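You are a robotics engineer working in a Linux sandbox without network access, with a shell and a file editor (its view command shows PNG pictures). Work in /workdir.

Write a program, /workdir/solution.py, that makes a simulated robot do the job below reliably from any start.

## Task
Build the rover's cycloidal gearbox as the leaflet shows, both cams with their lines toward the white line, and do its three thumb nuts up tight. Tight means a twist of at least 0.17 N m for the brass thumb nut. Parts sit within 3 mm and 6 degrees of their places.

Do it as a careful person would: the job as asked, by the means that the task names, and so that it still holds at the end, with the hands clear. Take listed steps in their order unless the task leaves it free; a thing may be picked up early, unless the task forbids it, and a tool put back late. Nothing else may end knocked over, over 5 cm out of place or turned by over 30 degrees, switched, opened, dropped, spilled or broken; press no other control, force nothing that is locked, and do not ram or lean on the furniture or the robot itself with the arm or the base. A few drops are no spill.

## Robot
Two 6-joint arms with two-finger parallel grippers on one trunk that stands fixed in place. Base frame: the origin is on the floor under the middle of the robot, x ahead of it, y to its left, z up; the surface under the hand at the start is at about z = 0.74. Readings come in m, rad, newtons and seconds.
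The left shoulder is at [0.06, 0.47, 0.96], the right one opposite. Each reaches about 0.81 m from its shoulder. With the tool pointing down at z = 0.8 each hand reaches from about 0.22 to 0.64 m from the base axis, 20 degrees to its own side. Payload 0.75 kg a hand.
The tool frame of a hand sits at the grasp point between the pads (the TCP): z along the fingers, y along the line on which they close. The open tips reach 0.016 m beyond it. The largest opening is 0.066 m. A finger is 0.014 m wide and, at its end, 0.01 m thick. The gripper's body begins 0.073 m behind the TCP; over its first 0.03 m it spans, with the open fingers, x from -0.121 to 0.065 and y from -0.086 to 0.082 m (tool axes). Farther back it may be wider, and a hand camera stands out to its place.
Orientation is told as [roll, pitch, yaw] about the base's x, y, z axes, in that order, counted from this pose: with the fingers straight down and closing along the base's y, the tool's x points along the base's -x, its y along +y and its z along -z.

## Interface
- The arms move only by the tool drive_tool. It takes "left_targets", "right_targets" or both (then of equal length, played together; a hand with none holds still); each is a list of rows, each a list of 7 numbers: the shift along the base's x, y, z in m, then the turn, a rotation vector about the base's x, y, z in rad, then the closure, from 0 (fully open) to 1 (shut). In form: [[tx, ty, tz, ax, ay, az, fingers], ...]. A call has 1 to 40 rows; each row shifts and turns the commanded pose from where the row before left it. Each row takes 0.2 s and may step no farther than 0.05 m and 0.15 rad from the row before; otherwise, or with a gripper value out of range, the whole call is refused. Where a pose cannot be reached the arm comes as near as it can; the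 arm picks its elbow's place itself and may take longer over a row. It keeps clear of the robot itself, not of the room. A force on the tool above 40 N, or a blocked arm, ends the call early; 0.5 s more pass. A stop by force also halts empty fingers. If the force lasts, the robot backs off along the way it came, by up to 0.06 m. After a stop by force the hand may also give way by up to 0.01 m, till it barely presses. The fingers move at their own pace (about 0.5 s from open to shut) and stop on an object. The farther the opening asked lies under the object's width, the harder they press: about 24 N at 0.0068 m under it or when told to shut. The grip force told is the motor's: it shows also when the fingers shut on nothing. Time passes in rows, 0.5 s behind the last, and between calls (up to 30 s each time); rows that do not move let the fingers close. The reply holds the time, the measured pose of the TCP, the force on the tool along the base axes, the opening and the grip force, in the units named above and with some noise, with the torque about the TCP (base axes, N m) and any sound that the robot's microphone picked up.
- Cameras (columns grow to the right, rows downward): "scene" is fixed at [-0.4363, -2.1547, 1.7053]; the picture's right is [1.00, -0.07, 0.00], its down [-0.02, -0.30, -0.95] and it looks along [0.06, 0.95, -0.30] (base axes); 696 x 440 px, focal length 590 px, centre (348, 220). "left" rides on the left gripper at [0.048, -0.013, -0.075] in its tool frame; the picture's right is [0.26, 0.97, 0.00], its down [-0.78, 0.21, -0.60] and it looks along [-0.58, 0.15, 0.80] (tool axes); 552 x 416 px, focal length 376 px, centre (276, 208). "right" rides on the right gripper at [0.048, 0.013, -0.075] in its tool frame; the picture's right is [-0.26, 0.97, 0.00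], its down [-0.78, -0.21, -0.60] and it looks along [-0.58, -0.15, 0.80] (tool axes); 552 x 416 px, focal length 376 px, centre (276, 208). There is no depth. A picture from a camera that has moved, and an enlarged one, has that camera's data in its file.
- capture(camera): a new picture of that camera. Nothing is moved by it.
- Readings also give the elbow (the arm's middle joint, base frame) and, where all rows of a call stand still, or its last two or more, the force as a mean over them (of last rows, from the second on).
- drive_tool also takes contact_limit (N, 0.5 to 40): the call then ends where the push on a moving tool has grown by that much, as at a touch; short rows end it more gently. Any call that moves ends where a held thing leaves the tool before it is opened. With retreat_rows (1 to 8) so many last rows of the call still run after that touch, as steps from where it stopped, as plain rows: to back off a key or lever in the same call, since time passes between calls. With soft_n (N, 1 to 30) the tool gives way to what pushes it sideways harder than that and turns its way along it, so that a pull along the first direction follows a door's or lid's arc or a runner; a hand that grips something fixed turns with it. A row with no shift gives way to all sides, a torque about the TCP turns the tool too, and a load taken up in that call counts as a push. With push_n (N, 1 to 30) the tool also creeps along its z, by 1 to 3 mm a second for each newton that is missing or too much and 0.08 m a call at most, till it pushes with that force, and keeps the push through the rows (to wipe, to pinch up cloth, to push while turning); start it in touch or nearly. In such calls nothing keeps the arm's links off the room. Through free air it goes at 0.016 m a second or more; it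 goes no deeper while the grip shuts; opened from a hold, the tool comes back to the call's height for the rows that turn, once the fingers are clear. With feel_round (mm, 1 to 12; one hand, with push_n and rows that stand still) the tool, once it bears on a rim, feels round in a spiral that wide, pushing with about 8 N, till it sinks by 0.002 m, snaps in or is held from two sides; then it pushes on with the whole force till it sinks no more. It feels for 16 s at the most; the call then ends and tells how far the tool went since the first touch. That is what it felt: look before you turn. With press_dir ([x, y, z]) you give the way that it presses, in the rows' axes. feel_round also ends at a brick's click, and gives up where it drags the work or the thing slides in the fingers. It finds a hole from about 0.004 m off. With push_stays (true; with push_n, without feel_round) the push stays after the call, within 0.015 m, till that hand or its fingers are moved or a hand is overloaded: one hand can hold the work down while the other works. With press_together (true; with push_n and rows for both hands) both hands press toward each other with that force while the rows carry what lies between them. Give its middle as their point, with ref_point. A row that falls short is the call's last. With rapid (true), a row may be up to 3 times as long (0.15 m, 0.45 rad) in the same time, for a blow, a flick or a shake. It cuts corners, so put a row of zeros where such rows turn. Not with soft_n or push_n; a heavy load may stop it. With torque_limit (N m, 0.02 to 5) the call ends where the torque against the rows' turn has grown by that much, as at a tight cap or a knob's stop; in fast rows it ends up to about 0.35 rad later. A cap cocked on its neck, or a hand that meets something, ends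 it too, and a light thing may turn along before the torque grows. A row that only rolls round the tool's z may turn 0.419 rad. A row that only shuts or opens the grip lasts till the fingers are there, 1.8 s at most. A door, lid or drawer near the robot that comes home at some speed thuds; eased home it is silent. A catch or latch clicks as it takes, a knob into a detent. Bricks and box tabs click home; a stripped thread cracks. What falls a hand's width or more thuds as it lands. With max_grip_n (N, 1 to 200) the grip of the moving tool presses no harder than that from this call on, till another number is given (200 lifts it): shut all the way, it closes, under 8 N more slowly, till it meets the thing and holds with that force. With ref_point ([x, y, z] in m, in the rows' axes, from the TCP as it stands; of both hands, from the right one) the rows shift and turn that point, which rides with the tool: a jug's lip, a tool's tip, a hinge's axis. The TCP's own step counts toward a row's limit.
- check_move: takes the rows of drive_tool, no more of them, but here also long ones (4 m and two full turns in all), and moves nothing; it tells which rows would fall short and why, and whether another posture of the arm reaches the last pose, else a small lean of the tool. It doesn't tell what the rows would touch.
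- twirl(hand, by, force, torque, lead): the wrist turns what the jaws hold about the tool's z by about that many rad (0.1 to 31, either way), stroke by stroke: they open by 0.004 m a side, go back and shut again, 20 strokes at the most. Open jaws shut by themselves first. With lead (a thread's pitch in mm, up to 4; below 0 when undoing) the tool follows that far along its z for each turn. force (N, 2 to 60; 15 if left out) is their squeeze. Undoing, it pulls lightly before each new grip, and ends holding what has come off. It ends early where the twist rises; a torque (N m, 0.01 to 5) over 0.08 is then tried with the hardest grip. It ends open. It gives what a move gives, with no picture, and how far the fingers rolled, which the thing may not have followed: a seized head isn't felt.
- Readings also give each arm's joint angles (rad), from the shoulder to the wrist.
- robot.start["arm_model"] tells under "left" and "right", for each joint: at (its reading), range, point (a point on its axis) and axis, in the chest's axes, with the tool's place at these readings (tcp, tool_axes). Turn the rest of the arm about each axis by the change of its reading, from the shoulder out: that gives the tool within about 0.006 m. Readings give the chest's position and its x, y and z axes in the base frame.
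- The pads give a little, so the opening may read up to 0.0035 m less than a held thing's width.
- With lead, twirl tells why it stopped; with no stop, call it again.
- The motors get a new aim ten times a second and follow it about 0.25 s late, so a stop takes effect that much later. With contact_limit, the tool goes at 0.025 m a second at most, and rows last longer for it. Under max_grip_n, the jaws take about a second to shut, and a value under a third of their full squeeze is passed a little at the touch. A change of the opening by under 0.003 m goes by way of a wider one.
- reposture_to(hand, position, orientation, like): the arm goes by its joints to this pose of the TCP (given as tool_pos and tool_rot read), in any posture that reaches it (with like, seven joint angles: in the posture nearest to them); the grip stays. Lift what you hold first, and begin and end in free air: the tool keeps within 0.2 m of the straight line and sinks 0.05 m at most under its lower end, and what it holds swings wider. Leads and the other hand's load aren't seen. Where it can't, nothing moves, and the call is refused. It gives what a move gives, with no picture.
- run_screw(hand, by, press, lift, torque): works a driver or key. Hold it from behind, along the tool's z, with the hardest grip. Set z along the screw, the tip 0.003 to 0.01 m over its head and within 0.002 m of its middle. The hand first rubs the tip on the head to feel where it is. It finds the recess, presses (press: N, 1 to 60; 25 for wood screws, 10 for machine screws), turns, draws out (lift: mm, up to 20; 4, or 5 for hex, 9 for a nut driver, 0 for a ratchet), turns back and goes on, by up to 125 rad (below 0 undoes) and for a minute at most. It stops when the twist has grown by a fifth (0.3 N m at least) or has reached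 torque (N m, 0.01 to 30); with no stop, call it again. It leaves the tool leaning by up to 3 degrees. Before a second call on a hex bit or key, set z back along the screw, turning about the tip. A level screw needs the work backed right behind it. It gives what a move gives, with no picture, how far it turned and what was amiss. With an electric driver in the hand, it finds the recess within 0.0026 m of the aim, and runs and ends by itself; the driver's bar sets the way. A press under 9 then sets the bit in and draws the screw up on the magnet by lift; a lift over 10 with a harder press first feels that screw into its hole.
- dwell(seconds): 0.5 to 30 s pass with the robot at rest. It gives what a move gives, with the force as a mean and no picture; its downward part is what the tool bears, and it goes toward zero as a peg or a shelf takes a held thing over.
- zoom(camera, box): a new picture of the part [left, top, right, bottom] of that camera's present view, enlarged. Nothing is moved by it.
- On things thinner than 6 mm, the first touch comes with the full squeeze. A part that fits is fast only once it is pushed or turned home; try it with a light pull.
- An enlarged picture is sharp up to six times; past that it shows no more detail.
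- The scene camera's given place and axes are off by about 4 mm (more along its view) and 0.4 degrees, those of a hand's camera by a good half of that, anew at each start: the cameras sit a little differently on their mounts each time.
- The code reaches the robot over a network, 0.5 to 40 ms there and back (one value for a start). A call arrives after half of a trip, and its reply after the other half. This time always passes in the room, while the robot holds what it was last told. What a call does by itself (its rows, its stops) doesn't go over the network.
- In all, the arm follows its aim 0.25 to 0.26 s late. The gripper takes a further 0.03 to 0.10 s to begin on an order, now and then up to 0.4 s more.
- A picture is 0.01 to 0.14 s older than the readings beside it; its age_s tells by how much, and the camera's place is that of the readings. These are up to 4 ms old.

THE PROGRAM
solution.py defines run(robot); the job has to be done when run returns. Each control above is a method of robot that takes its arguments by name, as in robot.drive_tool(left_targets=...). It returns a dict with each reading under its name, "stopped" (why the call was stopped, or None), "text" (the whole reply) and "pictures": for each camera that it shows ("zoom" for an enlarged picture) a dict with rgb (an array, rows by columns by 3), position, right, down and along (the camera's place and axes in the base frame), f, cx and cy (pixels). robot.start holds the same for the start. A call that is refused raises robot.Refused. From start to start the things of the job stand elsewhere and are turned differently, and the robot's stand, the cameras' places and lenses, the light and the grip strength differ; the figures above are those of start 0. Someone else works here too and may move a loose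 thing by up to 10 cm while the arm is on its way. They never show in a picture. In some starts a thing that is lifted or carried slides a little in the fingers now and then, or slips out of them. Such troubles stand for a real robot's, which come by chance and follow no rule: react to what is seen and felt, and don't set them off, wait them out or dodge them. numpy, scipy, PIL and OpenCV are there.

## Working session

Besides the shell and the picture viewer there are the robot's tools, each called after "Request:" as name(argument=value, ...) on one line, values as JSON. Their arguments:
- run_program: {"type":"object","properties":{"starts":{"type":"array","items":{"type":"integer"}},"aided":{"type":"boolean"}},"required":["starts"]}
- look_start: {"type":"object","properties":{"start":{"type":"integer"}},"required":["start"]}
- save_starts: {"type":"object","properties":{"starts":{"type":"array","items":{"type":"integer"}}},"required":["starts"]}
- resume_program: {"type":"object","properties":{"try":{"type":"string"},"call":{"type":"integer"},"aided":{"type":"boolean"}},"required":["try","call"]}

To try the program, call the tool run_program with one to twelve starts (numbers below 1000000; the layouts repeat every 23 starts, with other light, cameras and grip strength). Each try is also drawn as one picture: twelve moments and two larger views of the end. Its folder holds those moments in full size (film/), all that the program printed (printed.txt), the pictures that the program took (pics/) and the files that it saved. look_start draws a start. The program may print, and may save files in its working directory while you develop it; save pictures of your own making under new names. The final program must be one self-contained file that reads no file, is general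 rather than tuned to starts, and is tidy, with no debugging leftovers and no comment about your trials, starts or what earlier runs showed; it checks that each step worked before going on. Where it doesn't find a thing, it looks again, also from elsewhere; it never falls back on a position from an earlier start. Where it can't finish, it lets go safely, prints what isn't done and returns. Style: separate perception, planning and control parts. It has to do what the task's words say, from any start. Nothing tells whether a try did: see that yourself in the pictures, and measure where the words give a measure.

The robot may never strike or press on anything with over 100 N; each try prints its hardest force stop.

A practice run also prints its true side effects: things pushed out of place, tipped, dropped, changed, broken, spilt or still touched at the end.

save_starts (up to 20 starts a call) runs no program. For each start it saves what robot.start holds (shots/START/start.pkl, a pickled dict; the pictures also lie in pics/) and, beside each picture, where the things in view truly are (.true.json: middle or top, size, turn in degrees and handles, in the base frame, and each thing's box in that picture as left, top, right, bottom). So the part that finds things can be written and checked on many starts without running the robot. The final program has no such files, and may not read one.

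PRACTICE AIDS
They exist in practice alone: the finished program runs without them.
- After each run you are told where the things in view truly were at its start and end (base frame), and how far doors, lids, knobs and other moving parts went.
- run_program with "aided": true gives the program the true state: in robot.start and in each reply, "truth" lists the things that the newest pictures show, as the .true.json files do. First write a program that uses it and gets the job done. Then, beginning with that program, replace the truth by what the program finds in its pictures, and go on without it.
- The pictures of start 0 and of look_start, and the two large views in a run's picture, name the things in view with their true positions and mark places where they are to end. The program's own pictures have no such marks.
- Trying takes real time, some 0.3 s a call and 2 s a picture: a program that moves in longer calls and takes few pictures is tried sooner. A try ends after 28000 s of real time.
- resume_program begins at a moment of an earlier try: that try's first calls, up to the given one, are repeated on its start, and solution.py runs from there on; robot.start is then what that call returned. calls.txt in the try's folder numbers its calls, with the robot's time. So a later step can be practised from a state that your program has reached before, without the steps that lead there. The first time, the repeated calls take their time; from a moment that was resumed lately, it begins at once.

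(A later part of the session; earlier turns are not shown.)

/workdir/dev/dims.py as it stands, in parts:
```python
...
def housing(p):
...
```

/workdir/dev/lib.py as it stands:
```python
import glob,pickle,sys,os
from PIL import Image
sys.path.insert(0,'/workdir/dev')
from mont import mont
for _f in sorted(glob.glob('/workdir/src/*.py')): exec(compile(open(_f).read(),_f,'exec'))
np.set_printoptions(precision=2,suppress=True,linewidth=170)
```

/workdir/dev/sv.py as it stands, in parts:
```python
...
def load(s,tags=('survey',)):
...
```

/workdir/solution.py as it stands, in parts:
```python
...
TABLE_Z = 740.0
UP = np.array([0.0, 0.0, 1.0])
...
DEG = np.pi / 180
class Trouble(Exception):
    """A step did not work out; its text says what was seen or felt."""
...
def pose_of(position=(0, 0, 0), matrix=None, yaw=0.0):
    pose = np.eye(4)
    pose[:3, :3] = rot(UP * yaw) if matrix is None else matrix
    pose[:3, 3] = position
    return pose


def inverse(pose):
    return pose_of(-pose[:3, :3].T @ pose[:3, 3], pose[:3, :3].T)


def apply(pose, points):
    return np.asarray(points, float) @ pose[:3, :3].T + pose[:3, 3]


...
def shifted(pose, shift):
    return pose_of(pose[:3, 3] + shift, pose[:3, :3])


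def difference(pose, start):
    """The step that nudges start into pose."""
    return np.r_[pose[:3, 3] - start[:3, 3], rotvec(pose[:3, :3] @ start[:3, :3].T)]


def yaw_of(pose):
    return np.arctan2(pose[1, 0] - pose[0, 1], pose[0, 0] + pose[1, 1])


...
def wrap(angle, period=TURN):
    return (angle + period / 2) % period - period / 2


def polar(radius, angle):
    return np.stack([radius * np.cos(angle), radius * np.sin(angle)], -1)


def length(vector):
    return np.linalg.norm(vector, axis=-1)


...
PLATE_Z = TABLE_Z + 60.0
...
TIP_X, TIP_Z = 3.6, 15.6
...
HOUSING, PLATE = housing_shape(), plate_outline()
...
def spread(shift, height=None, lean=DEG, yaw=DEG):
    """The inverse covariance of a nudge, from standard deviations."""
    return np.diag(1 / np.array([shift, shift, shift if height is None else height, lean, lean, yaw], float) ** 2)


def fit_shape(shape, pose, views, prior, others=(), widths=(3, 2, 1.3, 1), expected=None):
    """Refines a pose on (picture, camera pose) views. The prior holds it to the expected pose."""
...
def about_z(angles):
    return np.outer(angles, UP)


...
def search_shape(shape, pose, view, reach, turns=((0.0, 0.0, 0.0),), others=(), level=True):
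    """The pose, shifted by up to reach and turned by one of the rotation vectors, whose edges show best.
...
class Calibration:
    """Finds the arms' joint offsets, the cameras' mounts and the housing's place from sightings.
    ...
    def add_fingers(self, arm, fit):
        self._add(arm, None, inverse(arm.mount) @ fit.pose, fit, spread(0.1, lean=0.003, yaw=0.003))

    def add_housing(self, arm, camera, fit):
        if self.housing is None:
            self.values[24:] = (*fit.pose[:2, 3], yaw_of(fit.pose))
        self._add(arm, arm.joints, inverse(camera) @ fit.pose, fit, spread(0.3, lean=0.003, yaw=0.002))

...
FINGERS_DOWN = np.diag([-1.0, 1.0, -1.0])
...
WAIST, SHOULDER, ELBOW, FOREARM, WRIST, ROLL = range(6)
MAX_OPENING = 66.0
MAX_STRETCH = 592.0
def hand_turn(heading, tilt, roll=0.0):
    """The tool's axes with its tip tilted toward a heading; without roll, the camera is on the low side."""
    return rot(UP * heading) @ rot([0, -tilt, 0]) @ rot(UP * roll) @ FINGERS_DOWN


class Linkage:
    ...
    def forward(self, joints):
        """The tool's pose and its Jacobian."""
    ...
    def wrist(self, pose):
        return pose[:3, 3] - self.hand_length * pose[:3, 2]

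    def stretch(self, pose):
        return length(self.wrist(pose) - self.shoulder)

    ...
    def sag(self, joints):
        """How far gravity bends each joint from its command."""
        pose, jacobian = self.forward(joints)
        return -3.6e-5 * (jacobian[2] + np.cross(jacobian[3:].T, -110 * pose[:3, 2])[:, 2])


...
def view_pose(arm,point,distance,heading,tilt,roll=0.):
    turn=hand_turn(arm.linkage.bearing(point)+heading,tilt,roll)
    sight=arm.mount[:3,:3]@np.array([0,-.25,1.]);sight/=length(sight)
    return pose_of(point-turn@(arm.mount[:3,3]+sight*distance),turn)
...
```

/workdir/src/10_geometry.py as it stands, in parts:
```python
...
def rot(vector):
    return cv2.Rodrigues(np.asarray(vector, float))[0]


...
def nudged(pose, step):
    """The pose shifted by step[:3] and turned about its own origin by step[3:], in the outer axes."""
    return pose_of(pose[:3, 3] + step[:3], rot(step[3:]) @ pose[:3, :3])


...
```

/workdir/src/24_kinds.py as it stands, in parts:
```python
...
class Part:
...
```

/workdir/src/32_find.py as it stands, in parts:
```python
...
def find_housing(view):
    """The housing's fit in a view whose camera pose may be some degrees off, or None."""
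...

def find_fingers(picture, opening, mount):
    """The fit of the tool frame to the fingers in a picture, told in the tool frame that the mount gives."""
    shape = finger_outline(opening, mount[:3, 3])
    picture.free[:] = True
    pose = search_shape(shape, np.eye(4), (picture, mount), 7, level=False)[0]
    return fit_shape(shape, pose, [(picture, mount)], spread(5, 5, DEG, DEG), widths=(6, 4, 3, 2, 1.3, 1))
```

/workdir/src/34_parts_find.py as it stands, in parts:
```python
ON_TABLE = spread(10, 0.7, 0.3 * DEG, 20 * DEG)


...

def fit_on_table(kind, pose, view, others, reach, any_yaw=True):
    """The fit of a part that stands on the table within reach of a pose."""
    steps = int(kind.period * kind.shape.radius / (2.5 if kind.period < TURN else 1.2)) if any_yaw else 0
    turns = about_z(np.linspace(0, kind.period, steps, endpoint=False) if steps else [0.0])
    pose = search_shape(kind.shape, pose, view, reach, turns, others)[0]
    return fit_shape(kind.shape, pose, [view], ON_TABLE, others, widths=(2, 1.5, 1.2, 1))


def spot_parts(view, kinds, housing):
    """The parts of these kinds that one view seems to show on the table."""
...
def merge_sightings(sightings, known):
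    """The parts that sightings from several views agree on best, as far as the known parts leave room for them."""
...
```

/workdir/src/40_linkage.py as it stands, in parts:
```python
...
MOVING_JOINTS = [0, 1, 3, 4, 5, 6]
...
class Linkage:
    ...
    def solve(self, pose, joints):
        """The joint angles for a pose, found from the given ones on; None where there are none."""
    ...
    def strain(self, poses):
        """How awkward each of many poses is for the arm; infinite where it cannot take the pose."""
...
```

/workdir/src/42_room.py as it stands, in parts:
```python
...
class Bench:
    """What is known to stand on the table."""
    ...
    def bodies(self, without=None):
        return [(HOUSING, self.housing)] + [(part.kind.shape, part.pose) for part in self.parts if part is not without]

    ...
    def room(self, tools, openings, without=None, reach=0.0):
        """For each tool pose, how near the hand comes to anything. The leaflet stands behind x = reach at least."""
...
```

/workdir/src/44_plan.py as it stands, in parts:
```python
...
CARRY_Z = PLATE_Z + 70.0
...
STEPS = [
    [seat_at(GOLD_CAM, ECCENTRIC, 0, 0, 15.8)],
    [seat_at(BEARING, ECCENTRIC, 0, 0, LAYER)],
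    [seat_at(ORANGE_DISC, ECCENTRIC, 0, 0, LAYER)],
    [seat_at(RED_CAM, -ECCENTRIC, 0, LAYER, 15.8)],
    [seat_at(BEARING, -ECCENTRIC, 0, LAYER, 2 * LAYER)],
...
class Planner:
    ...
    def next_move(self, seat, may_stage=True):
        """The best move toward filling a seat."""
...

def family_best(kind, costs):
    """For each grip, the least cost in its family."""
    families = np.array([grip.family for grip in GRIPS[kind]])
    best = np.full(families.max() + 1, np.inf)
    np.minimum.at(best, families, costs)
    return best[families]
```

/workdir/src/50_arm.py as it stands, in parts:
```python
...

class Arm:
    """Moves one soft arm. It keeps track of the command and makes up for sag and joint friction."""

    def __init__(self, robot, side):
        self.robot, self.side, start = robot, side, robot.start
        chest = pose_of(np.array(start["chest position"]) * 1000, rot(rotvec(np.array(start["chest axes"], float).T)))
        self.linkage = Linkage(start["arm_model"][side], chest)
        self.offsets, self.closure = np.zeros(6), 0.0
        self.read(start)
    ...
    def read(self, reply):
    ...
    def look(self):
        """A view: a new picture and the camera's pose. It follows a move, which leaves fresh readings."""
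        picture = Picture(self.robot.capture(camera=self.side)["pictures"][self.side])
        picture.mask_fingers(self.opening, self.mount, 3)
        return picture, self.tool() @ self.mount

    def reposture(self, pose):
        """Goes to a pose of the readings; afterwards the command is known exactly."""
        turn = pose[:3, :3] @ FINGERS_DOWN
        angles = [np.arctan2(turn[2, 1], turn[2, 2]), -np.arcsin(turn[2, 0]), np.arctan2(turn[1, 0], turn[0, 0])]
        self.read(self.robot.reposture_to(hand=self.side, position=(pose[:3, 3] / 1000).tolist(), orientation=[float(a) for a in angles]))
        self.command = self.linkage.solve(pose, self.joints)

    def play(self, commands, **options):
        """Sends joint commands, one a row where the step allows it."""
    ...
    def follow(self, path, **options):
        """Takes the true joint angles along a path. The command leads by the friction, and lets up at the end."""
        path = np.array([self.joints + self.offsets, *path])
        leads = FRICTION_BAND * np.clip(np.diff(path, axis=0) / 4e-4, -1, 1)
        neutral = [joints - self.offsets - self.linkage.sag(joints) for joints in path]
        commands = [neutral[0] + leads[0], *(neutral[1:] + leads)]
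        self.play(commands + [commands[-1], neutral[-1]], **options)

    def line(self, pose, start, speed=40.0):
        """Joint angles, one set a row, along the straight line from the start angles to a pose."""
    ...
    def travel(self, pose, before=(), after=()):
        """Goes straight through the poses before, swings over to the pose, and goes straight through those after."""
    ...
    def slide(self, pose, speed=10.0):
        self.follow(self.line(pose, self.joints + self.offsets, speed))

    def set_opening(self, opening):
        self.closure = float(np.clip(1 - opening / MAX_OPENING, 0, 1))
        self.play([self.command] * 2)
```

```bash
cd /workdir && python - <<'EOF'
def sub(f,a,b):
    s=open(f).read();assert s.count(a)==1,(f,a,s.count(a));open(f,'w').write(s.replace(a,b))
sub('src/44_plan.py','''def family_best(''','''def view_pose(arm, point, distance, turn):
    """The tool's pose with these axes that has the point in the camera's view, above the fingertips."""
    sight = arm.mount[:3, :3] @ [0, -0.2, 0.98]
    return pose_of(point - turn @ (arm.mount[:3, 3] + sight * distance), turn)


def best_view(arm, bench, point, distance, steepness=2.0, shunned=()):
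    """A handy pose from which to look at a point: steeply down, and from another side than the shunned cameras."""
    bearing = arm.linkage.bearing(point)
    poses = np.array([view_pose(arm, point, distance * farther, hand_turn(bearing + heading, tilt, roll)) for farther, heading, tilt, roll in
                      itertools.product((1, 1.25, 1.6), (-0.6, 0, 0.6), np.arange(-0.6, 0.9, 0.15), (0, -0.9, 0.9, -1.8, 1.8, -2.6, 2.6))])
    sights = (poses @ arm.mount)[:, :3, 3] - point
    costs = arm.linkage.strain(poses) + steepness * np.arccos(sights[:, 2] / length(sights)) ** 2 + 2 * (length(sights) / distance - 1)
    costs += 0.08 * (3 - np.einsum("nij,ij->n", poses[:, :3, :3], arm.tool()[:3, :3]))
    for camera in shunned:
        costs += 3 * np.exp(-(length(sights + point - camera[:3, 3]) / (0.6 * distance)) ** 2)
    for k in np.argsort(costs)[:np.isfinite(costs).sum()]:
        if poses[k, 2, 3] > CARRY_Z + 15 and bench.room(poses[k:k + 1], MAX_OPENING)[0] > 10:
            return poses[k]
    raise Trouble(f"the {arm.side} arm finds no place to look from")


def family_best(''')
sub('src/50_arm.py','''    def set_opening(self, opening):
        self.closure = float(np.clip(1 - opening / MAX_OPENING, 0, 1))
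        self.play([self.command] * 2)
''','''    def inch(self, goals, point, leeway=1.2 * DEG):
        """Takes a point of the tool through nearby goals. The waist and the elbow, whose friction is hard to
        foresee, stay still as long as the wrist can stand in for them without leaning the tool beyond the leeway."""
        start = self.joints + self.offsets
        for still in ((WAIST, ELBOW), (ELBOW,), (WAIST,), ()):
            free, path, lean = [k for k in range(6) if k not in still], [start], 0.0
            for goal in goals:
                joints = path[-1].copy()
                for _ in range(3):
                    tool, rates = self.linkage.forward(joints)
                    miss = np.r_[apply(goal, point) - apply(tool, point), difference(goal, tool)[3:]]
                    rates[:3] += np.cross(rates[3:].T, tool[:3, :3] @ point).T
                    weights = np.array([1, 1, 1, 3, 3, 30])
                    joints[free] += np.linalg.lstsq(rates[:, free] * weights[:, None], miss * weights, rcond=None)[0]
                path.append(joints)
                lean = max(lean, length(miss[3:]))
            if lean < leeway:
                break
        self.follow(path[1:])

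    def set_opening(self, opening):
        """Moves the fingers, with the arm pushing on nothing."""
        self.closure = float(np.clip(1 - opening / MAX_OPENING, 0, 1))
        self.play([self.joints - self.linkage.sag(self.joints + self.offsets)] * 2)
''')
EOF
cat > src/52_hand.py <<'EOF'
# ======================================================================================
# Control: one hand at work
# ======================================================================================

class Hand(Arm):
    """An arm that takes parts and sets them down. held is the pose of its part in the tool frame."""

    def __init__(self, robot, side, bench):
        super().__init__(robot, side)
        self.bench, self.part, self.held, self.grip = bench, None, None, None
        self.home = pose_of((290, np.sign(self.linkage.shoulder[1]) * 440, 1030), FINGERS_DOWN)
        self.parked = False

    def raised(self, pose):
        """The pose at the height where the hand and its part clear everything, drawn in if it is too far out."""
        lowest = pose[2, 3] - 17 if self.part is None else min(pose[2, 3] - 17, (pose @ self.held)[2, 3])
        pose = shifted(pose, UP * max(CARRY_Z - 5 - lowest, 0))
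        return shifted(pose, -max(self.linkage.stretch(pose) - MAX_STRETCH, 0) * np.r_[polar(1, self.linkage.bearing(self.linkage.wrist(pose))), 0])

    def go(self, pose):
        """Goes up, over and down to a pose."""
        here, up, over = self.tool(), self.raised(self.tool()), self.raised(pose)
        self.travel(over, [up] if up[2, 3] > here[2, 3] + 1 else [], [pose] if over[2, 3] > pose[2, 3] + 1 else [])
        self.parked = False

    def park(self):
        if not self.parked:
            self.go(self.home)
            self.parked = True

    def rise(self, height):
        self.slide(shifted(self.tool(), UP * height), 6)

    def approach(self, move):
        """Goes over the part and looks at it. Tells whether it stands where the move expects it."""
        part, goal = move.part, move.part.pose @ move.grip.pose
        above = shifted(goal, UP * (part.kind.shape.top - move.grip.tip + 13))
        back = above @ pose_of((8, 0, -14))
        choices = [(pose, opening) for pose in (back, above) for opening in (MAX_OPENING, 50, move.grip.opening) if opening >= move.grip.opening]
        rooms = self.bench.room(np.array([pose for pose, _ in choices]), [opening for _, opening in choices], part, goal[0, 3] + 30)
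        pose, opening = choices[np.minimum(rooms, 8).argmax()]
        self.go(shifted(pose, UP * 0), opening)
        return self.locate(part, 12)

    def locate(self, part, reach):
        """Looks for a loose part near its known place; tells whether it is there."""
        fit = fit_on_table(part.kind, part.pose, self.look(), self.bench.bodies(part), reach, reach > 5, NEAR_TABLE)
        if fit.score > 0.55 and fit.count > 30:
            part.pose = pose_of(fit.pose[:3, 3], yaw=yaw_of(part.pose) + (wrap(yaw_of(fit.pose) - yaw_of(part.pose), part.kind.period) if part.kind.period else 0))
            return True
        return False

    def take(self, move):
        """Grips the part that the hand has approached."""
        part, grip, pads = move.part, move.grip, np.array([TIP_X, 0, TIP_Z])
        depth = part.kind.shape.top - grip.tip
        self.closure = closure_for(grip.opening)
        self.slide(shifted(part.pose @ grip.pose, UP * (depth + 4)))
        for _ in range(5):
            if not self.locate(part, 3):
                raise Trouble(f"the {part.kind.name} is not where it was seen")
            goal = part.pose @ grip.pose
            self.inch([shifted(goal, UP * height) for height in np.linspace(depth + 3, 0, 4)], pads)
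            for _ in range(3):
                miss = apply(self.tool(), pads) - apply(goal, pads)
                if length(miss[:2]) < 1.2 and abs(miss[2]) < 0.7 or miss[2] > 3:
                    break
                self.inch([goal], pads)
            if miss[2] < 2:
                break
            self.inch([shifted(goal, UP * (depth + 4))], pads)
        else:
            raise Trouble(f"the fingers do not get down beside the {part.kind.name}")
        self.set_opening(0)
        if not grip.width - 5 < self.opening < grip.width + 2:
            self.set_opening(grip.opening)
            raise Trouble(f"the grip on the {part.kind.name} is not as wide as the part")
        self.part, self.grip, self.held = part, grip, inverse(self.tool()) @ part.pose
        self.held[1, 3] = inverse(grip.pose)[1, 3]
        self.check_held(self.look()[0])

    def check_held(self, picture):
        """Finds how the part sits in the fingers."""
        if self.opening < self.grip.width - 6:
            raise Trouble(f"the {self.part.kind.name} has slipped out of the fingers")
        fit = fit_held(self.part.kind, self.held, (picture, self.mount))
        if fit.score < 0.45:
            raise Trouble(f"the {self.part.kind.name} is not to be seen in the fingers")
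        self.held = fit.pose

    def let_go(self):
        self.part.pose = self.tool() @ self.held
        self.set_opening(min(self.grip.width + 2.5, MAX_OPENING))
        self.part = None

    def set_down(self, place):
        """Stands the held part on the table."""
        part = self.part
        self.go(shifted(place, UP * 12) @ inverse(self.held))
        self.check_held(self.look()[0])
        self.follow([joints for height in (8, 4, 1, -2, -4) for joints in self.line(shifted(place, UP * height) @ inverse(self.held), self.joints + self.offsets)])
        self.let_go()
        part.pose = pose_of((*part.pose[:2, 3], TABLE_Z), yaw=yaw_of(part.pose))
        self.rise(part.kind.shape.top - self.grip.tip + 6)

    def sight_housing(self, view):
        """The housing's pose as this view has it, which is truer for this posture than the calibrated one."""
        others = self.bench.bodies(self.part)[1:] + ([] if self.part is None else [(self.part.kind.shape, self.tool() @ self.held)])
        fit = fit_shape(HOUSING, self.bench.housing, [view], spread(1.0, 1.0, 0.2 * DEG, 0.2 * DEG), others)
        return fit.pose if fit.score > 0.5 and fit.count > 80 else self.bench.housing

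    def enter(self, seat, goal):
        """Brings the held part over its seat and into its mouth; goal is its pose there in the housing's frame."""
        rim = seat.mouth - seat.pose[2, 3]
        self.go(shifted(self.bench.housing @ goal, UP * (rim + 7)) @ inverse(self.held))
        trim = np.zeros(3)
        for attempt in range(14):
            view = self.look()
            self.check_held(view[0])
            target = self.sight_housing(view) @ goal
            aim = shifted(target, trim + np.r_[polar(0.25 * max(attempt - 2, 0) ** 0.7, 2.4 * attempt), 0])
            self.inch([shifted(aim, UP * (rim + height)) @ inverse(self.held) for height in (3, 2, 0.5, -1.5, -4, -7)], self.held[:3, 3])
            miss = (self.tool() @ self.held)[:3, 3] - target[:3, 3]
            if miss[2] < rim - 3.5:
                return target
            trim[:2] -= 0.4 * (miss[:2] - (aim[:2, 3] - target[:2, 3]) + trim[:2])
            self.inch([shifted(self.tool(), UP * (rim + 3.5 - miss[2]))], self.held[:3, 3])
        raise Trouble(f"the {seat.kind.name} does not go into its seat")

    def sink(self, target, drop):
        """Lowers the entered part to drop above the target; tells how far short it stays."""
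        for push in (0 if drop else 2, 8, 20):
            here = self.tool() @ self.held
            short = here[2, 3] - target[2, 3] - drop
            if short < 0.8:
                break
            self.slide(shifted(self.tool(), np.r_[0, 0, -short - push]), 3)
        return (self.tool() @ self.held)[2, 3] - target[2, 3] - drop


EOF
python - <<'EOF'
def sub(f,a,b):
    s=open(f).read();assert s.count(a)==1,(f,a,s.count(a));open(f,'w').write(s.replace(a,b))
f='/workdir/src/52_hand.py'
sub(f,'''    def go(self, pose):
        """Goes up, over and down to a pose."""
        here, up, over = self.tool(), self.raised(self.tool()), self.raised(pose)
        self.travel(over, [up] if up[2, 3] > here[2, 3] + 1 else [], [pose] if over[2, 3] > pose[2, 3] + 1 else [])
''','''    def go(self, pose, opening=None):
        """Goes up, over and down to a pose; the fingers take the opening once they are up."""
        here, up, over = self.tool(), self.raised(self.tool()), self.raised(pose)
        before = [up] if up[2, 3] > here[2, 3] + 1 else []
        if opening is not None and closure_for(opening) != self.closure:
            if before:
                self.slide(before.pop(), 30)
            self.closure = closure_for(opening)
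        self.travel(over, before, [pose] if over[2, 3] > pose[2, 3] + 1 else [])
''')
sub(f,'self.go(shifted(pose, UP * 0), opening)','self.go(pose, opening)')
f='/workdir/src/50_arm.py'
sub(f,'self.closure = float(np.clip(1 - opening / MAX_OPENING, 0, 1))','self.closure = closure_for(opening)')
sub(f,'class Arm:','''def closure_for(opening):
    return float(np.clip(1 - opening / MAX_OPENING, 0, 1))


class Arm:''')
f='/workdir/src/34_parts_find.py'
sub(f,'ON_TABLE = spread(10, 0.7, 0.3 * DEG, 20 * DEG)','ON_TABLE = spread(10, 0.7, 0.3 * DEG, 20 * DEG)\nNEAR_TABLE = spread(10, 0.5, 0.3 * DEG, 20 * DEG)')
sub(f,'reach, any_yaw=True):','reach, any_yaw=True, prior=ON_TABLE):')
sub(f,'''[view], ON_TABLE, others, widths=(2, 1.5, 1.2, 1))
''','''[view], prior, others, widths=(2, 1.5, 1.2, 1))


def fit_held(kind, held, view):
    """The fit of a part in the fingers; the view's camera pose and the result are in the tool frame."""
    return fit_shape(kind.shape, held, [view], spread(0.3, 0.3, 0.5 * DEG, 0.5 * DEG))
''')
EOF
cat > src/60_job.py <<'EOF'
# ======================================================================================
# Control: the job
# ======================================================================================

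HOUSING_GUESS = np.array([450.0, -20.0, PLATE_Z])
CALIBRATION_LOOKS = ((330, 0, 0, 0), (300, 0, 0.25, 0.9), (300, 0, 0.25, -0.9), (240, 0, 0.3, 0), (400, 0.3, 0.45, 0),
                     (230, 0.5, 0.4, 1.6), (230, -0.5, 0.4, -1.6), (220, 0, 0.65, 2.6), (220, 0, 0.65, -2.6), (200, 0, 0.2, 0))


class Job:
    def __init__(self, robot):
        self.bench = Bench()
        self.hands = [Hand(robot, side, self.bench) for side in ("left", "right")]
        self.calibration, self.planner = Calibration(self.hands), Planner(self.hands, self.bench)

    def use(self, hand):
        for other in self.hands:
            if other is not hand:
                other.park()
        return hand

    def prepare(self):
        for hand in self.hands[::-1]:
            hand.reposture(hand.home)
            hand.parked = True
        views = []
        for hand in self.hands:
            self.calibrate(self.use(hand))
            views += self.survey(hand)
        self.bench.parts = merge_sightings([part for view in views for part in spot_parts(view, KINDS, self.bench.housing)], [])

    def calibrate(self, hand):
        """Looks at the hand's own fingers, then at the housing from all round."""
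        for opening in (20, MAX_OPENING):
            hand.set_opening(opening)
            fit = find_fingers(hand.look()[0], hand.opening, hand.mount)
            if fit.score > 0.7:
                self.calibration.add_fingers(hand, fit)
        seen = 0
        for distance, heading, tilt, roll in CALIBRATION_LOOKS:
            point = HOUSING_GUESS if self.bench.housing is None else self.bench.housing[:3, 3]
            poses = [view_pose(hand, point, distance * farther, hand_turn(hand.linkage.bearing(point) + heading, tilt + more, roll))
                     for farther in (1, 1.2, 1.4) for more in np.arange(0, 0.5, 0.05)]
            pose = next((pose for pose in poses if pose[2, 3] > PLATE_Z + 30 and np.isfinite(hand.linkage.strain(pose))), None)
            if pose is not None:
                hand.go(pose)
                view = hand.look()
                fit = seen and track_housing(view, self.bench.housing, seen < 4) or find_housing(view)
                if fit:
                    self.calibration.add_housing(hand, view[1], fit)
                    self.bench.housing, seen = self.calibration.housing, seen + 1
        if seen < 5:
            raise Trouble(f"the {hand.side} camera does not find the housing")

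    def survey(self, hand):
        """Views of the hand's half of the table."""
        side, views = np.sign(hand.linkage.shoulder[1]), []
        for row, y in enumerate((60, 230, 400)):
            for x in (-140, 0, 135)[::1 - 2 * (row % 2)]:
                point = np.r_[self.bench.housing[:2, 3] + (x, side * (y + 60 * (x == 0 and row == 0))), TABLE_Z]
                hand.go(best_view(hand, self.bench, point, 320, 1.0), MAX_OPENING)
                views.append(hand.look())
        return views

    def fill(self, seat):
        may_stage = True
        for _ in range(6):
            move = self.planner.next_move(seat, may_stage)
            hand = self.use(move.arm)
            if not hand.approach(move):
                raise Trouble("not there")
            hand.take(move)
            if move.seat is None:
                hand.set_down(move.goal)
                may_stage = False
                continue
            target = hand.enter(seat, shifted(inverse(self.bench.housing) @ move.goal, 0))
            hand.sink(target, move.drop)
            hand.let_go()
            move.part.pose, move.part.placed = move.goal, True
            hand.rise(20)
            return


EOF
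python - <<'EOF'
def sub(f,a,b):
    s=open(f).read();assert s.count(a)==1,(f,a,s.count(a));open(f,'w').write(s.replace(a,b))
sub('/workdir/src/32_find.py','def find_fingers(','''def track_housing(view, pose, roughly):
    """The housing's fit near the pose where it is expected, or None."""
    pose = search_shape(HOUSING, pose, view, 25 if roughly else 8, about_z(np.arange(-2, 3) * 2 * DEG if roughly else [0.0]), level=False)[0]
    fit = fit_shape(HOUSING, pose, [view], spread(10, 10, 2 * DEG, 2 * DEG), widths=(4, 3, 2, 2, 1.3, 1))
    return fit if fit.score > 0.66 else None


def find_fingers(''')
EOF
cat > dev/harness.py <<'EOF'
import pickle,base64,traceback,time,zlib
np.set_printoptions(precision=2,suppress=True,linewidth=170)
LOG=[];CALLS=[0];LINES=[]
def note(*a):
    LINES.append('%d '%CALLS[0]+' '.join(('%.2f'%x if isinstance(x,float) else str(x)) for x in a))
class Proxy:
    Refused=Exception
    def __init__(s,r): s.r=r;s.start=r.start;s.Refused=r.Refused
    def __getattr__(s,n):
        f=getattr(s.r,n)
        def g(**k):
            o=f(**k);CALLS[0]+=1
            LOG.append(('call',CALLS[0],n,k,{a:b for a,b in o.items() if a!='pictures'}));return o
        return g
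def traced(cls,name,after):
    f=getattr(cls,name) if cls else globals()[name]
    def g(*a,**k):
        o=f(*a,**k);after(o,*a,**k);return o
    setattr(cls,name,g) if cls else globals().__setitem__(name,g)
KN={k.name:k for k in KINDS}
def dump(job):
    return dict(calls=CALLS[0],start={k:(v if k!='pictures' else {c:{a:b for a,b in p.items() if a!='rgb'} for c,p in v.items()}) for k,v in job.hands[0].robot.start.items()},
        hands=[{k:v for k,v in vars(h).items() if k not in('robot','bench','linkage','part','grip','reply')} for h in job.hands],housing=job.bench.housing,
        parts=[(p.kind.name,{k:v for k,v in vars(p).items() if k!='kind'}) for p in job.bench.parts])
def restore(robot,st):
    robot.start=st['start'];job=Job(robot);CALLS[0]=st['calls'];job.bench.housing=st['housing'];job.bench.parts=[Part(KN[n],**d) for n,d in st['parts']]
    for h,d in zip(job.hands,st['hands']): vars(h).update(d)
    return job
def _look(o,h): LOG.append(('look',CALLS[0],h.side,o[1].copy(),h.mount.copy(),h.opening,dict(f=o[0].f,cx=o[0].centre[0]+.5,cy=o[0].centre[1]+.5),h.part and h.part.kind.name,h.held,h.bench.housing,[(p.kind.name,p.pose.copy(),p.placed) for p in h.bench.parts]))
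traced(Arm,'look',_look)
def _follow(o,h,path,**k): LOG.append(('follow',CALLS[0],h.side,np.array(path),h.joints+h.offsets,h.part and h.part.kind.name))
traced(Arm,'follow',_follow)
def _move(m,*a,**k): note('MOVE',m.part.kind.name,m.arm.side,'tilt %d'%round(-np.arcsin(m.grip.pose[2,0])/DEG),'cost',float(m.cost),'w',m.grip.width,'drop',m.drop,'seat' if m.seat else 'stage',m.part.pose[:2,3].round())
traced(Planner,'next_move',_move)
def _held(f,kind,held,*a,**k): d=difference(f.pose,held);note(' held',f.score,f.count,d[:3],d[3:]/DEG)
traced(None,'fit_held',_held)
def _tab(f,kind,pose,view,others,reach,*a):
    if a: d=difference(f.pose,pose);note(' locate',f.score,f.count,d[:3],'%.1f'%(d[5]/DEG))
traced(None,'fit_on_table',_tab)
def _inch(o,h,goals,point,*a,**k): note(' inch',apply(h.tool(),point)-apply(goals[-1],point),difference(h.tool(),goals[-1])[3:]/DEG)
traced(Arm,'inch',_inch)
traced(Hand,'sight_housing',lambda o,h,*a:note(' housing',difference(o,h.bench.housing)[:3],difference(o,h.bench.housing)[3:]/DEG))
traced(Hand,'sink',lambda o,*a:note(' sink',float(o)))
traced(Arm,'set_opening',lambda o,h,w:note(' opening',float(w),h.opening,h.reply[h.side+'_finger_force']))
def run(robot):
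    robot=Proxy(robot);states={}
    try:
        if STATE: job=restore(robot,pickle.loads(zlib.decompress(base64.b64decode(STATE))))
        else: job=Job(robot);job.prepare();print(len(job.bench.parts),'parts',job.bench.housing[:2,3])
        states[CALLS[0]]=pickle.dumps(dump(job));note('STATE')
        for n,seat in enumerate(sum(STEPS,[])):
            if FIRST<=n<LAST:
                job.fill(seat);states[CALLS[0]]=pickle.dumps(dump(job));note('STATE',n+1)
        job.use(None)
    except Exception: print(traceback.format_exc()[-700:])
    pickle.dump((LOG,states),open('log.pkl','wb'));open('notes.txt','w').write('\n'.join(LINES)+'\n')
EOF
cat > dev/mk.py <<'EOF'
"""mk.py FIRST LAST [run call] [extra.py]: builds a practice solution"""
import glob,sys,pickle,base64,zlib
a=sys.argv[1:];extra=''.join(open(x).read() for x in a if x.endswith('.py'));a=[x for x in a if not x.endswith('.py')]
src=''.join(open(f).read() for f in sorted(glob.glob('/workdir/src/*.py')))
st=base64.b64encode(zlib.compress(pickle.load(open(f'/workdir/runs/{a[2]}/log.pkl','rb'))[1][int(a[3])])) if len(a)>2 else None
src+=f'\nFIRST,LAST={a[0]},{a[1]}\nSTATE={st!r}\n'+open('/workdir/dev/harness.py').read()+extra
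open('/workdir/solution.py','w').write(src);compile(src,'solution.py','exec')
EOF
python dev/mk.py 0 2
```

```text
(no output)
```

Request:
run_program(starts=[6])

```text
start 6: the program ran to its end; ended at 261 s after 133 calls; force stops 0; side effects: none; picture: runs/015_start6/film.png
truly, at the start (base frame, m): ball bearing middle [0.382, 0.226, 0.744], turned 31.0 degrees; orange lobed disc middle [0.236, -0.019, 0.744], turned 8.0 degrees; red cam middle [0.235, -0.152, 0.744], turned -43.0 degrees; ball bearing middle [0.351, 0.173, 0.744], turned -103.0 degrees; blue lobed disc middle [0.479, -0.147, 0.744], turned -53.0 degrees; white roller middle [0.268, 0.318, 0.751], turned -163.0 degrees; white roller middle [0.397, 0.274, 0.751], turned 4.0 degrees; white roller middle [0.513, 0.293, 0.751], turned 148.0 degrees; white roller middle [0.387, 0.363, 0.751], turned -27.0 degrees; output hub middle [0.533, 0.044, 0.763], turned -148.0 degrees; green gearbox cover middle [0.395, -0.323, 0.744], turned -25.0 degrees; brass thumb nut middle [0.278, 0.052, 0.748], turned -142.0 degrees; brass thumb nut middle [0.332, 0.291, 0.748], turned -104.0 degrees; brass thumb nut middle [0.285, -0.091, 0.748], turned -63.0 degrees; gearbox leaflet middle [0.696, -0.005, 0.873], turned -94.0 degrees
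truly, at the end (base frame, m): gold cam middle [0.4, -0.002, 0.8], turned -90.0 degrees; ball bearing middle [0.4, -0.002, 0.8], turned -116.0 degrees; blue lobed disc middle [0.479, -0.147, 0.744], turned -53.0 degrees; output hub middle [0.533, 0.044, 0.763], turned -148.0 degrees; green gearbox cover middle [0.395, -0.323, 0.744], turned -25.0 degrees
18 parts [401.2   0.7]
```

```bash
cd /workdir && cat runs/015_start6/notes.txt; ls runs/015_start6/pics | grep png | tail -12 | tr '\n' ' '; cat dev/mont.py
```

```text
3  opening 20.00 20.30 0.00
5  opening 66.00 65.90 0.10
44  opening 20.00 20.10 0.10
46  opening 66.00 65.80 0.00
83 STATE
83 MOVE gold cam left tilt 6 cost 0.53 w 17.20 drop 0.00 seat [483. 125.]
86  locate 0.99 270 [4.22 8.3  1.33] 0.9
88  locate 0.97 269 [ 0.34 -0.15  0.71] -0.3
89  inch [ 2.38 -1.33  0.46] [-0.06  0.04 -0.3 ]
90  inch [-0.83  0.1   0.6 ] [ 0.38  1.01 -0.29]
91  opening 0.00 15.80 30.50
92  held 0.98 171 [-0.43  0.17 -0.54] [ 0.13  0.27 -0.26]
94  held 1.00 167 [ 0.1  -0.01 -0.16] [ 0.26 -0.8  -0.33]
94  housing [ 0.06 -0.35 -0.03] [-0.1  -0.01  0.03]
95  inch [ 0.42 -0.32  5.45] [-0.18 -0.98  0.15]
96  inch [-0.93  1.24  0.97] [ 0.17  0.19 -0.18]
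97  held 1.00 167 [ 0.   -0.   -0.05] [ 0.13 -0.19 -0.12]
97  housing [ 0.1  -0.31  0.09] [-0.02 -0.03  0.03]
98  inch [ 0.57 -0.25  5.11] [-0.28 -0.92  0.09]
99  inch [-0.87  1.78 -1.86] [ 0.61  0.29 -0.2 ]
100  held 0.98 167 [ 0.02 -0.01 -0.04] [ 0.08 -0.05 -0.04]
100  housing [-0.06 -0.24  0.27] [ 0.01 -0.03 -0.01]
101  inch [ 1.09 -0.4   4.01] [-0.18 -0.71 -0.07]
102  inch [-0.47  0.31 -2.37] [ 0.03  0.11 -0.19]
103  held 0.99 167 [-0.01 -0.01  0.01] [ 0.06 -0.06 -0.04]
103  housing [-0.42  0.45  0.22] [ 0.12  0.11 -0.03]
104  inch [ 1.31 -0.95  5.09] [-0.18 -0.65  0.1 ]
105  inch [-0.77  0.84 -1.6 ] [ 0.14  0.08 -0.12]
106  held 0.99 167 [ 0.   -0.    0.01] [ 0.02 -0.   -0.05]
106  housing [-0.68  0.71  0.38] [ 0.22  0.14 -0.07]
107  inch [ 0.44 -0.12  5.88] [-0.19 -0.29 -0.05]
108  inch [-0.62  0.54 -1.43] [ 0.11 -0.03  0.  ]
109  held 0.99 167 [-0.02 -0.    0.02] [ 0.07 -0.08  0.03]
109  housing [ 0.08 -0.4   0.14] [-0.07 -0.1   0.02]
110  inch [ 0.66 -0.09  3.13] [-0.23 -0.57  0.23]
112  sink -1.27
113  opening 19.70 19.70 0.10
114 STATE 1
114 MOVE ball bearing left tilt 6 cost 0.39 w 25.10 drop 0.00 seat [347. 168.]
117  locate 0.94 568 [6.06 4.11 1.14] 16.0
119  locate 0.66 567 [-0.38  0.05  0.1 ] -5.7
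120  inch [-0.72  0.04  1.9 ] [0.32 0.25 0.12]
121  inch [-0.12  0.18 -0.02] [0.27 0.05 0.15]
122  opening 0.00 23.90 30.50
123  held 0.69 467 [0.1  0.28 0.45] [-0.68  0.92  0.06]
125  held 0.67 463 [ 0.2   0.07 -0.08] [-0.52  0.37  0.05]
125  housing [ 0.13 -0.22  0.19] [-0.11 -0.18  0.04]
126  inch [-2.34 -0.72  4.78] [ 0.95  0.63 -0.32]
127  inch [-1.28  2.26 -4.3 ] [0.6  0.33 0.03]
128  held 0.96 461 [ 0.63 -0.04 -0.87] [ 0.46 -1.45 -0.03]
128  housing [ 0.28 -0.05  0.13] [-0.05 -0.15 -0.  ]
129  inch [ 0.08 -0.36  2.95] [-0.5  -0.6   0.06]
130  sink -0.57
131  opening 27.60 28.00 0.00
132 STATE 2
112_left.png 115_left.png 118_left.png 121_left.png 125_left.png 128_left.png 131_left.png 140_left.png 143_left.png 147_left.png 149_left.png 152_left.png import sys,numpy as np
from PIL import Image, ImageDraw
def mont(files,out,cols=2,scale=1.0,flip=False,gain=1.0,label=True):
    ims=[Image.open(f).convert('RGB') if isinstance(f,str) else Image.fromarray(f) for f in files]
    if flip: ims=[i.rotate(180) for i in ims]
    w,h=int(ims[0].width*scale),int(ims[0].height*scale)
    o=Image.new('RGB',(w*cols,h*((len(ims)+cols-1)//cols)))
    for k,i in enumerate(ims):
        i=i.resize((w,h),Image.LANCZOS)
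        if gain!=1: i=i.point(lambda v:min(255,int(255*(v/255)**(1/gain))))
        if label: ImageDraw.Draw(i).text((3,2),files[k].split('/')[-1][:-4] if isinstance(files[k],str) else str(k),fill=(255,255,0))
        o.paste(i,(w*(k%cols),h*(k//cols)))
    o.save(out)
if __name__=='__main__':
    mont(sys.argv[4:],'/workdir/pics/a.png',int(sys.argv[1]),float(sys.argv[2]),gain=float(sys.argv[3]))
```

```bash
cd /workdir && ls runs/015_start6/pics | grep png | tail -16 | tr '\n' ' '; P=runs/015_start6/pics; python dev/mont.py 3 0.9 1.2 $(ls $P/*.png | tail -14 | sed -n '1p;3p;4p;6p;11p;14p')
```

```text
099_right.png 101_right.png 105_left.png 108_left.png 112_left.png 115_left.png 118_left.png 121_left.png 125_left.png 128_left.png 131_left.png 140_left.png 143_left.png 147_left.png 149_left.png 152_left.png 
```

View /workdir/pics/a.png

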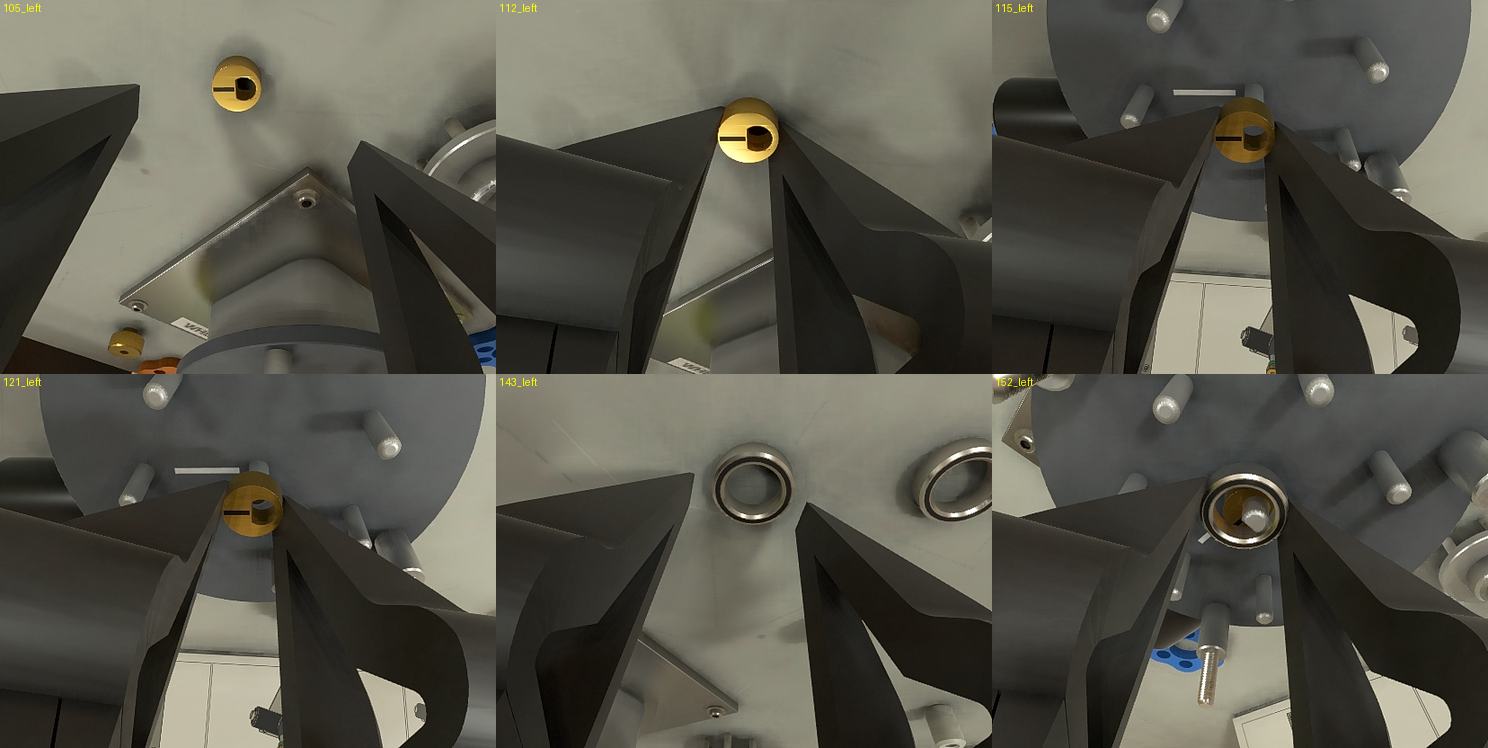

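```bash
cd /workdir/dev && cat > fr.py <<'EOF'
from lib import *
L,_=pickle.load(open(f'/workdir/runs/{sys.argv[1]}/log.pkl','rb'));lo,hi=int(sys.argv[2]),int(sys.argv[3]);last={}
for e in L:
    if e[0]=='follow':
        _,c,side,path,q,held=e
        if lo<=c<=hi and side in last:
            full=np.vstack([last[side],path]);d=np.diff(full,axis=0)
            print(c,len(path),'tot',np.round((path[-1]-last[side])*1e3).astype(int),'last',np.round(d[-1]*1e3,1),'err',np.round((q-path[-1])*1e3,1))
        last[side]=q
EOF
python fr.py 015_start6 84 132
```

```text
84 8 tot [ -94 -954  951  146 -261  657] last [ -3.4 -34.1  34.    5.2  -9.3  23.4] err [  2.3 -13.8   6.6   0.2  -3.2   1.4]
85 25 tot [  501  1342 -1076   102  -217 -2158] last [  0.    8.5   3.5   0.4 -11.9  -1.2] err [ 2.7  5.  -5.6 -3.   1.2  3.8]
87 3 tot [ -4   7  57   6 -66   4] last [ -1.3   2.8  18.1   2.1 -21.5   1.4] err [-1.   5.3 -7.6 -0.3  1.1 -2.2]
89 4 tot [  0  17   0   3 -12  -6] last [ 0.   5.9  0.   0.3 -5.9 -0.7] err [ -0.1   8.  -18.   -1.8   7.8  -3.8]
90 1 tot [ 0  1  0  1 11  6] last [ 0.   1.1  0.   1.3 11.4  5.7] err [-0.1  1.  -3.8  2.   8.5 -5.1]
93 25 tot [ 329  -79 -126 -176   41 2737] last [ -0.    5.1   8.1  -0.3 -13.2   0.9] err [ 2.3 -1.5  3.5 -0.8  2.8  4.1]
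95 6 tot [  0  25   0  -6 -25  -4] last [ 0.   5.3  0.  -0.1 -3.6  0.3] err [-0.  -8.8 -1.4 -0.6  5.5  2.3]
96 1 tot [ 0 -9  0  0  6  0] last [ 0.  -8.8  0.   0.2  5.9 -0.5] err [-0.4 -1.4 -1.1  1.8  9.4 -4.8]
98 6 tot [  0  20   0   0 -17   0] last [ 0.   5.3  0.  -0.1 -3.6  0.3] err [-0.3 -6.2 -5.3 -0.4  8.8  0.7]
99 1 tot [ 0 -9  0  0  6  0] last [ 0.  -9.4  0.   0.2  6.3 -0.5] err [ 0.1  7.9 -9.6 -1.3 16.4 -4.3]
101 6 tot [  0  15   0   4 -16   1] last [ 0.   5.3  0.  -0.1 -3.6  0.3] err [-0.8 -5.8 -2.1 -0.8  2.3 -2. ]
102 1 tot [  0 -11   0   0   8  -1] last [  0.  -11.3   0.    0.2   7.5  -0.6] err [-0.2  5.4 -2.7  1.8  2.3 -4.2]
104 6 tot [ 0 14  0  1 -2  3] last [ 0.   5.3  0.  -0.1 -3.6  0.3] err [-0.3 -6.3 -4.7 -1.7  3.4  1.6]
105 1 tot [ 0 -9  0  0  6  0] last [ 0.  -9.5  0.   0.1  6.3 -0.5] err [ 0.3  2.3  0.7 -0.   2.8 -1.9]
107 6 tot [ 0 15  0  5 -5 -2] last [ 0.   5.3  0.  -0.1 -3.6  0.3] err [ -0.4 -13.7   6.8  -0.4  -1.2  -1. ]
108 1 tot [ 0 -8  0  0  5  0] last [ 0.  -8.1  0.   0.1  5.3 -0.4] err [ 0.9  1.9  1.1 -1.7  1.1  1.3]
110 6 tot [  0  17   0  -3 -24   5] last [ 0.   5.2  0.  -0.1 -3.6  0.3] err [-0.6 -3.5 -3.8 -0.6  5.4  3.2]
111 5 tot [  0  17  15  -1 -32   2] last [-0.   3.6  2.6 -0.2 -6.2  0.5] err [-1.  -5.6 -6.9  3.3 11.2 -2.4]
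112 4 tot [  0  14  10  -1 -25   2] last [-0.   3.7  2.3 -0.2 -6.   0.4] err [-0.2 -9.6 -4.3 -0.3 11.7 -0.6]
114 4 tot [  0 -28 -12  -3  39  -1] last [ 0.  -5.6 -6.2  0.3 11.8 -0.9] err [-0.6 -2.5 10.1  0.4 -5.2 -4.4]
115 2 tot [  0 -41 -82   2 123  -9] last [  0.  -17.1 -47.2   1.   64.2  -4.7] err [  0.1 -10.4  19.4   0.8  -2.5  -0.1]
116 11 tot [-152 -412 1112   70 -717 -697] last [ -0.   13.3   2.6  -0.  -15.9   0. ] err [ 7.3 -2.4  7.7 -3.7  3.1  9.3]
118 3 tot [-25  77 -50   7 -36 -30] last [ -8.3  25.8 -17.4   2.4 -11.2  -9.9] err [ 1.8  1.1 -2.5  5.8  0.4 -6.1]
120 4 tot [  0  27   0 -10 -21  11] last [ 0.   8.2  0.  -0.  -8.2  0. ] err [ 0.5 -4.8 -0.1  2.1  7.6  1.1]
121 1 tot [ 0  5  0 -4 -7  1] last [ 0.   4.9  0.  -3.9 -7.4  0.8] err [-0.2 -0.6  1.4  0.2 -1.4  2.3]
124 13 tot [ 142  345 -971   24  617  -99] last [  0.    6.5   8.8   0.1 -15.3  -0.3] err [ 2.1  3.1 -8.9 -0.3  7.9 -1.8]
126 6 tot [ -5  26   0   9 -18  -3] last [ 0.   5.3  0.   0.  -3.8 -0.1] err [ 4.3 -8.4 -0.2 -0.9 10.  -0.9]
127 1 tot [  0 -10   0   0   7   0] last [  0.  -10.1   0.   -0.1   7.    0.2] err [ 0.   8.1 -1.8 -1.7  8.6  1.2]
129 6 tot [  0  13   0 -15 -30   8] last [ 0.   5.3  0.   0.  -3.8 -0. ] err [-0.6 -5.2  0.2  2.4  2.  -0.1]
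130 2 tot [  0   8   6   0 -13   0] last [ 0.   3.9  2.7  0.  -6.6 -0.1] err [ 1.1 -5.2  5.4  0.2 -3.2  0.6]
132 4 tot [  0 -23 -24  -1  51   2] last [ 0.  -5.7 -6.1 -0.1 11.8  0.2] err [ 0.   5.7  6.  -1.9 -8.9 -1.6]
```

```bash
cd /workdir/dev && cat > fr2.py <<'EOF'
from lib import *
class R: pass
def table(run):
    L,S=pickle.load(open(f'/workdir/runs/{run}/log.pkl','rb'));st=pickle.loads(S[min(S)]);r=R();r.start=st['start'];arms={h:Arm(r,h) for h in('left','right')};cmd={};out=[]
    if L[0][1]>1:
        for a,d in zip(arms.values(),st['hands']): cmd[a.side]=a.linkage.forward(d['command'])[0]
    for e in L:
        if e[0]!='call': continue
        _,c,n,k,o=e
        if n=='reposture_to':
            ro,pi,ya=k['orientation'];cmd[k['hand']]=pose_of(np.array(k['position'])*1e3,rot([0,0,ya])@rot([0,pi,0])@rot([ro,0,0])@FINGERS_DOWN)
        if n=='drive_tool':
            for h,a in arms.items():
                if h+'_targets' in k:
                    before=a.joints.copy();a.read(o);cs=[]
                    for row in k[h+'_targets']: cmd[h]=nudged(cmd[h],np.array(row[:6])*[1e3,1e3,1e3,1,1,1]);cs.append(cmd[h])
                    qc=a.linkage.solve(cmd[h],a.joints);T,J=a.linkage.forward(a.joints);J=J.copy();J[:3]/=1e3
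                    tau=J.T@np.r_[o[h+'_force'],o[h+'_wrist_torque']]
                    out.append(dict(c=c,side=h,q=a.joints.copy(),qc=qc,tau=tau,sag=a.linkage.sag(a.joints),before=before,t=o['time_s'],stretch=a.linkage.stretch(T),F=np.array(o[h+'_force']),raw=np.array(o[h+'_joint angles'])[MOVING_JOINTS],cmds=cs,arm=a))
    return out
if __name__=='__main__':
    for d in table(sys.argv[1]):
        if int(sys.argv[2])<=d['c']<=int(sys.argv[3]): print(d['c'],'%.0f'%d['t'],'%.0f'%d['stretch'],'q-c',np.round((d['q']-d['qc'])*1e3).astype(int),'sag',np.round(d['sag'][[1,2,4]]*1e3).astype(int),'tau',np.round(d['tau'],2),'F',d['F'])
EOF
python fr2.py 015_start6 84 112
```

```text
84 176 353 q-c [ 2 -5 17  0 -3  1] sag [ 8 11  0] tau [ 0.31 -0.23 -0.01  0.22  0.11 -0.03] F [-1.   1.1  0.5]
85 182 558 q-c [ 3 25  4 -3  1  4] sag [20 10  0] tau [-0.44  0.7   0.78 -0.1   0.41  0.02] F [-1.   1.8 -0.6]
87 189 552 q-c [-1 25  2 -1  1 -2] sag [20 10  0] tau [-0.45  0.5   0.61 -0.18  0.29 -0.04] F [-0.8  1.8 -0.4]
89 191 554 q-c [ 0 28 -8 -2  8 -4] sag [20 10  0] tau [-0.18 -0.17 -0.8   0.03 -0.6   0.03] F [ 2.8 -1.9 -0.8]
90 192 555 q-c [ 0 21  6  2  8 -5] sag [20 10  0] tau [0.48 1.13 2.77 0.18 1.97 0.1 ] F [-8.4  5.4  1.6]
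91 193 555 q-c [ 0 21  7 -1  5  1] sag [20 10  0] tau [0.7  1.66 2.58 0.19 1.52 0.01] F [-7.2  4.1 -0.2]
93 200 568 q-c [ 2 19 14 -1  3  4] sag [21 11  0] tau [-0.22  2.01  3.24  0.14  2.12  0.03] F [-6.2  9.3 -1.3]
95 202 568 q-c [ 0 12  9  0  6  2] sag [21 11  0] tau [ 0.2  -0.41  0.89  0.    1.09 -0.01] F [-3.5  4.3  2. ]
96 203 569 q-c [ 0 19 10  2 10 -5] sag [21 11  0] tau [-0.33  2.24  3.47  0.05  2.25 -0.01] F [-6.3  9.8 -1.5]
98 206 569 q-c [ 0 14  6  0  9  1] sag [21 11  0] tau [-0.04  1.42  3.24  0.11  2.45  0.04] F [-7.4 10.3  0.3]
99 207 570 q-c [ 0 29  1 -1 17 -4] sag [21 11  0] tau [-0.35  1.57  2.13 -0.08  1.35 -0.01] F [-3.3  5.6 -1.2]
101 210 570 q-c [-1 15  9 -1  3 -2] sag [21 11  0] tau [ 0.08 -1.05 -1.27 -0.08 -0.68 -0.01] F [ 2.1 -3.2  1.1]
102 211 571 q-c [ 0 26  8  2  3 -4] sag [21 11  0] tau [-0.05  1.33  0.96  0.02  0.25 -0.  ] F [-0.8  1.3 -2.1]
104 214 571 q-c [ 0 14  6 -1  4  2] sag [21 11  0] tau [-0.34  0.07  1.    0.03  0.88  0.02] F [-2.6  4.6  0.8]
105 216 571 q-c [ 0 23 12  0  3 -2] sag [21 11  0] tau [-0.24  1.64  2.05  0.01  1.18  0.01] F [-3.3  5.3 -1.6]
107 218 570 q-c [ 0  7 18  0 -1 -1] sag [21 11  0] tau [-0.6   0.08  1.46 -0.22  1.34 -0.09] F [-3.4  6.8  1.3]
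108 219 570 q-c [ 1 23 12 -1  1  1] sag [21 11  0] tau [ 0.06  0.04 -1.14 -0.1  -1.09 -0.08] F [ 3.6 -5.  -1.2]
110 222 571 q-c [-1 17  7  0  6  3] sag [21 11  0] tau [-0.75  2.01  3.52 -0.18  2.41  0.02] F [-6.5 11.2 -0.8]
111 224 570 q-c [-1 15  4  3 12 -2] sag [21 11  0] tau [0.   1.32 2.86 0.1  2.21 0.01] F [-6.3  8.7  0.5]
112 226 569 q-c [ 0 11  6  0 12 -1] sag [21 11  0] tau [ 0.46 -4.96 -4.33 -0.01 -1.66 -0.05] F [ 4.9 -8.1  6.7]
```

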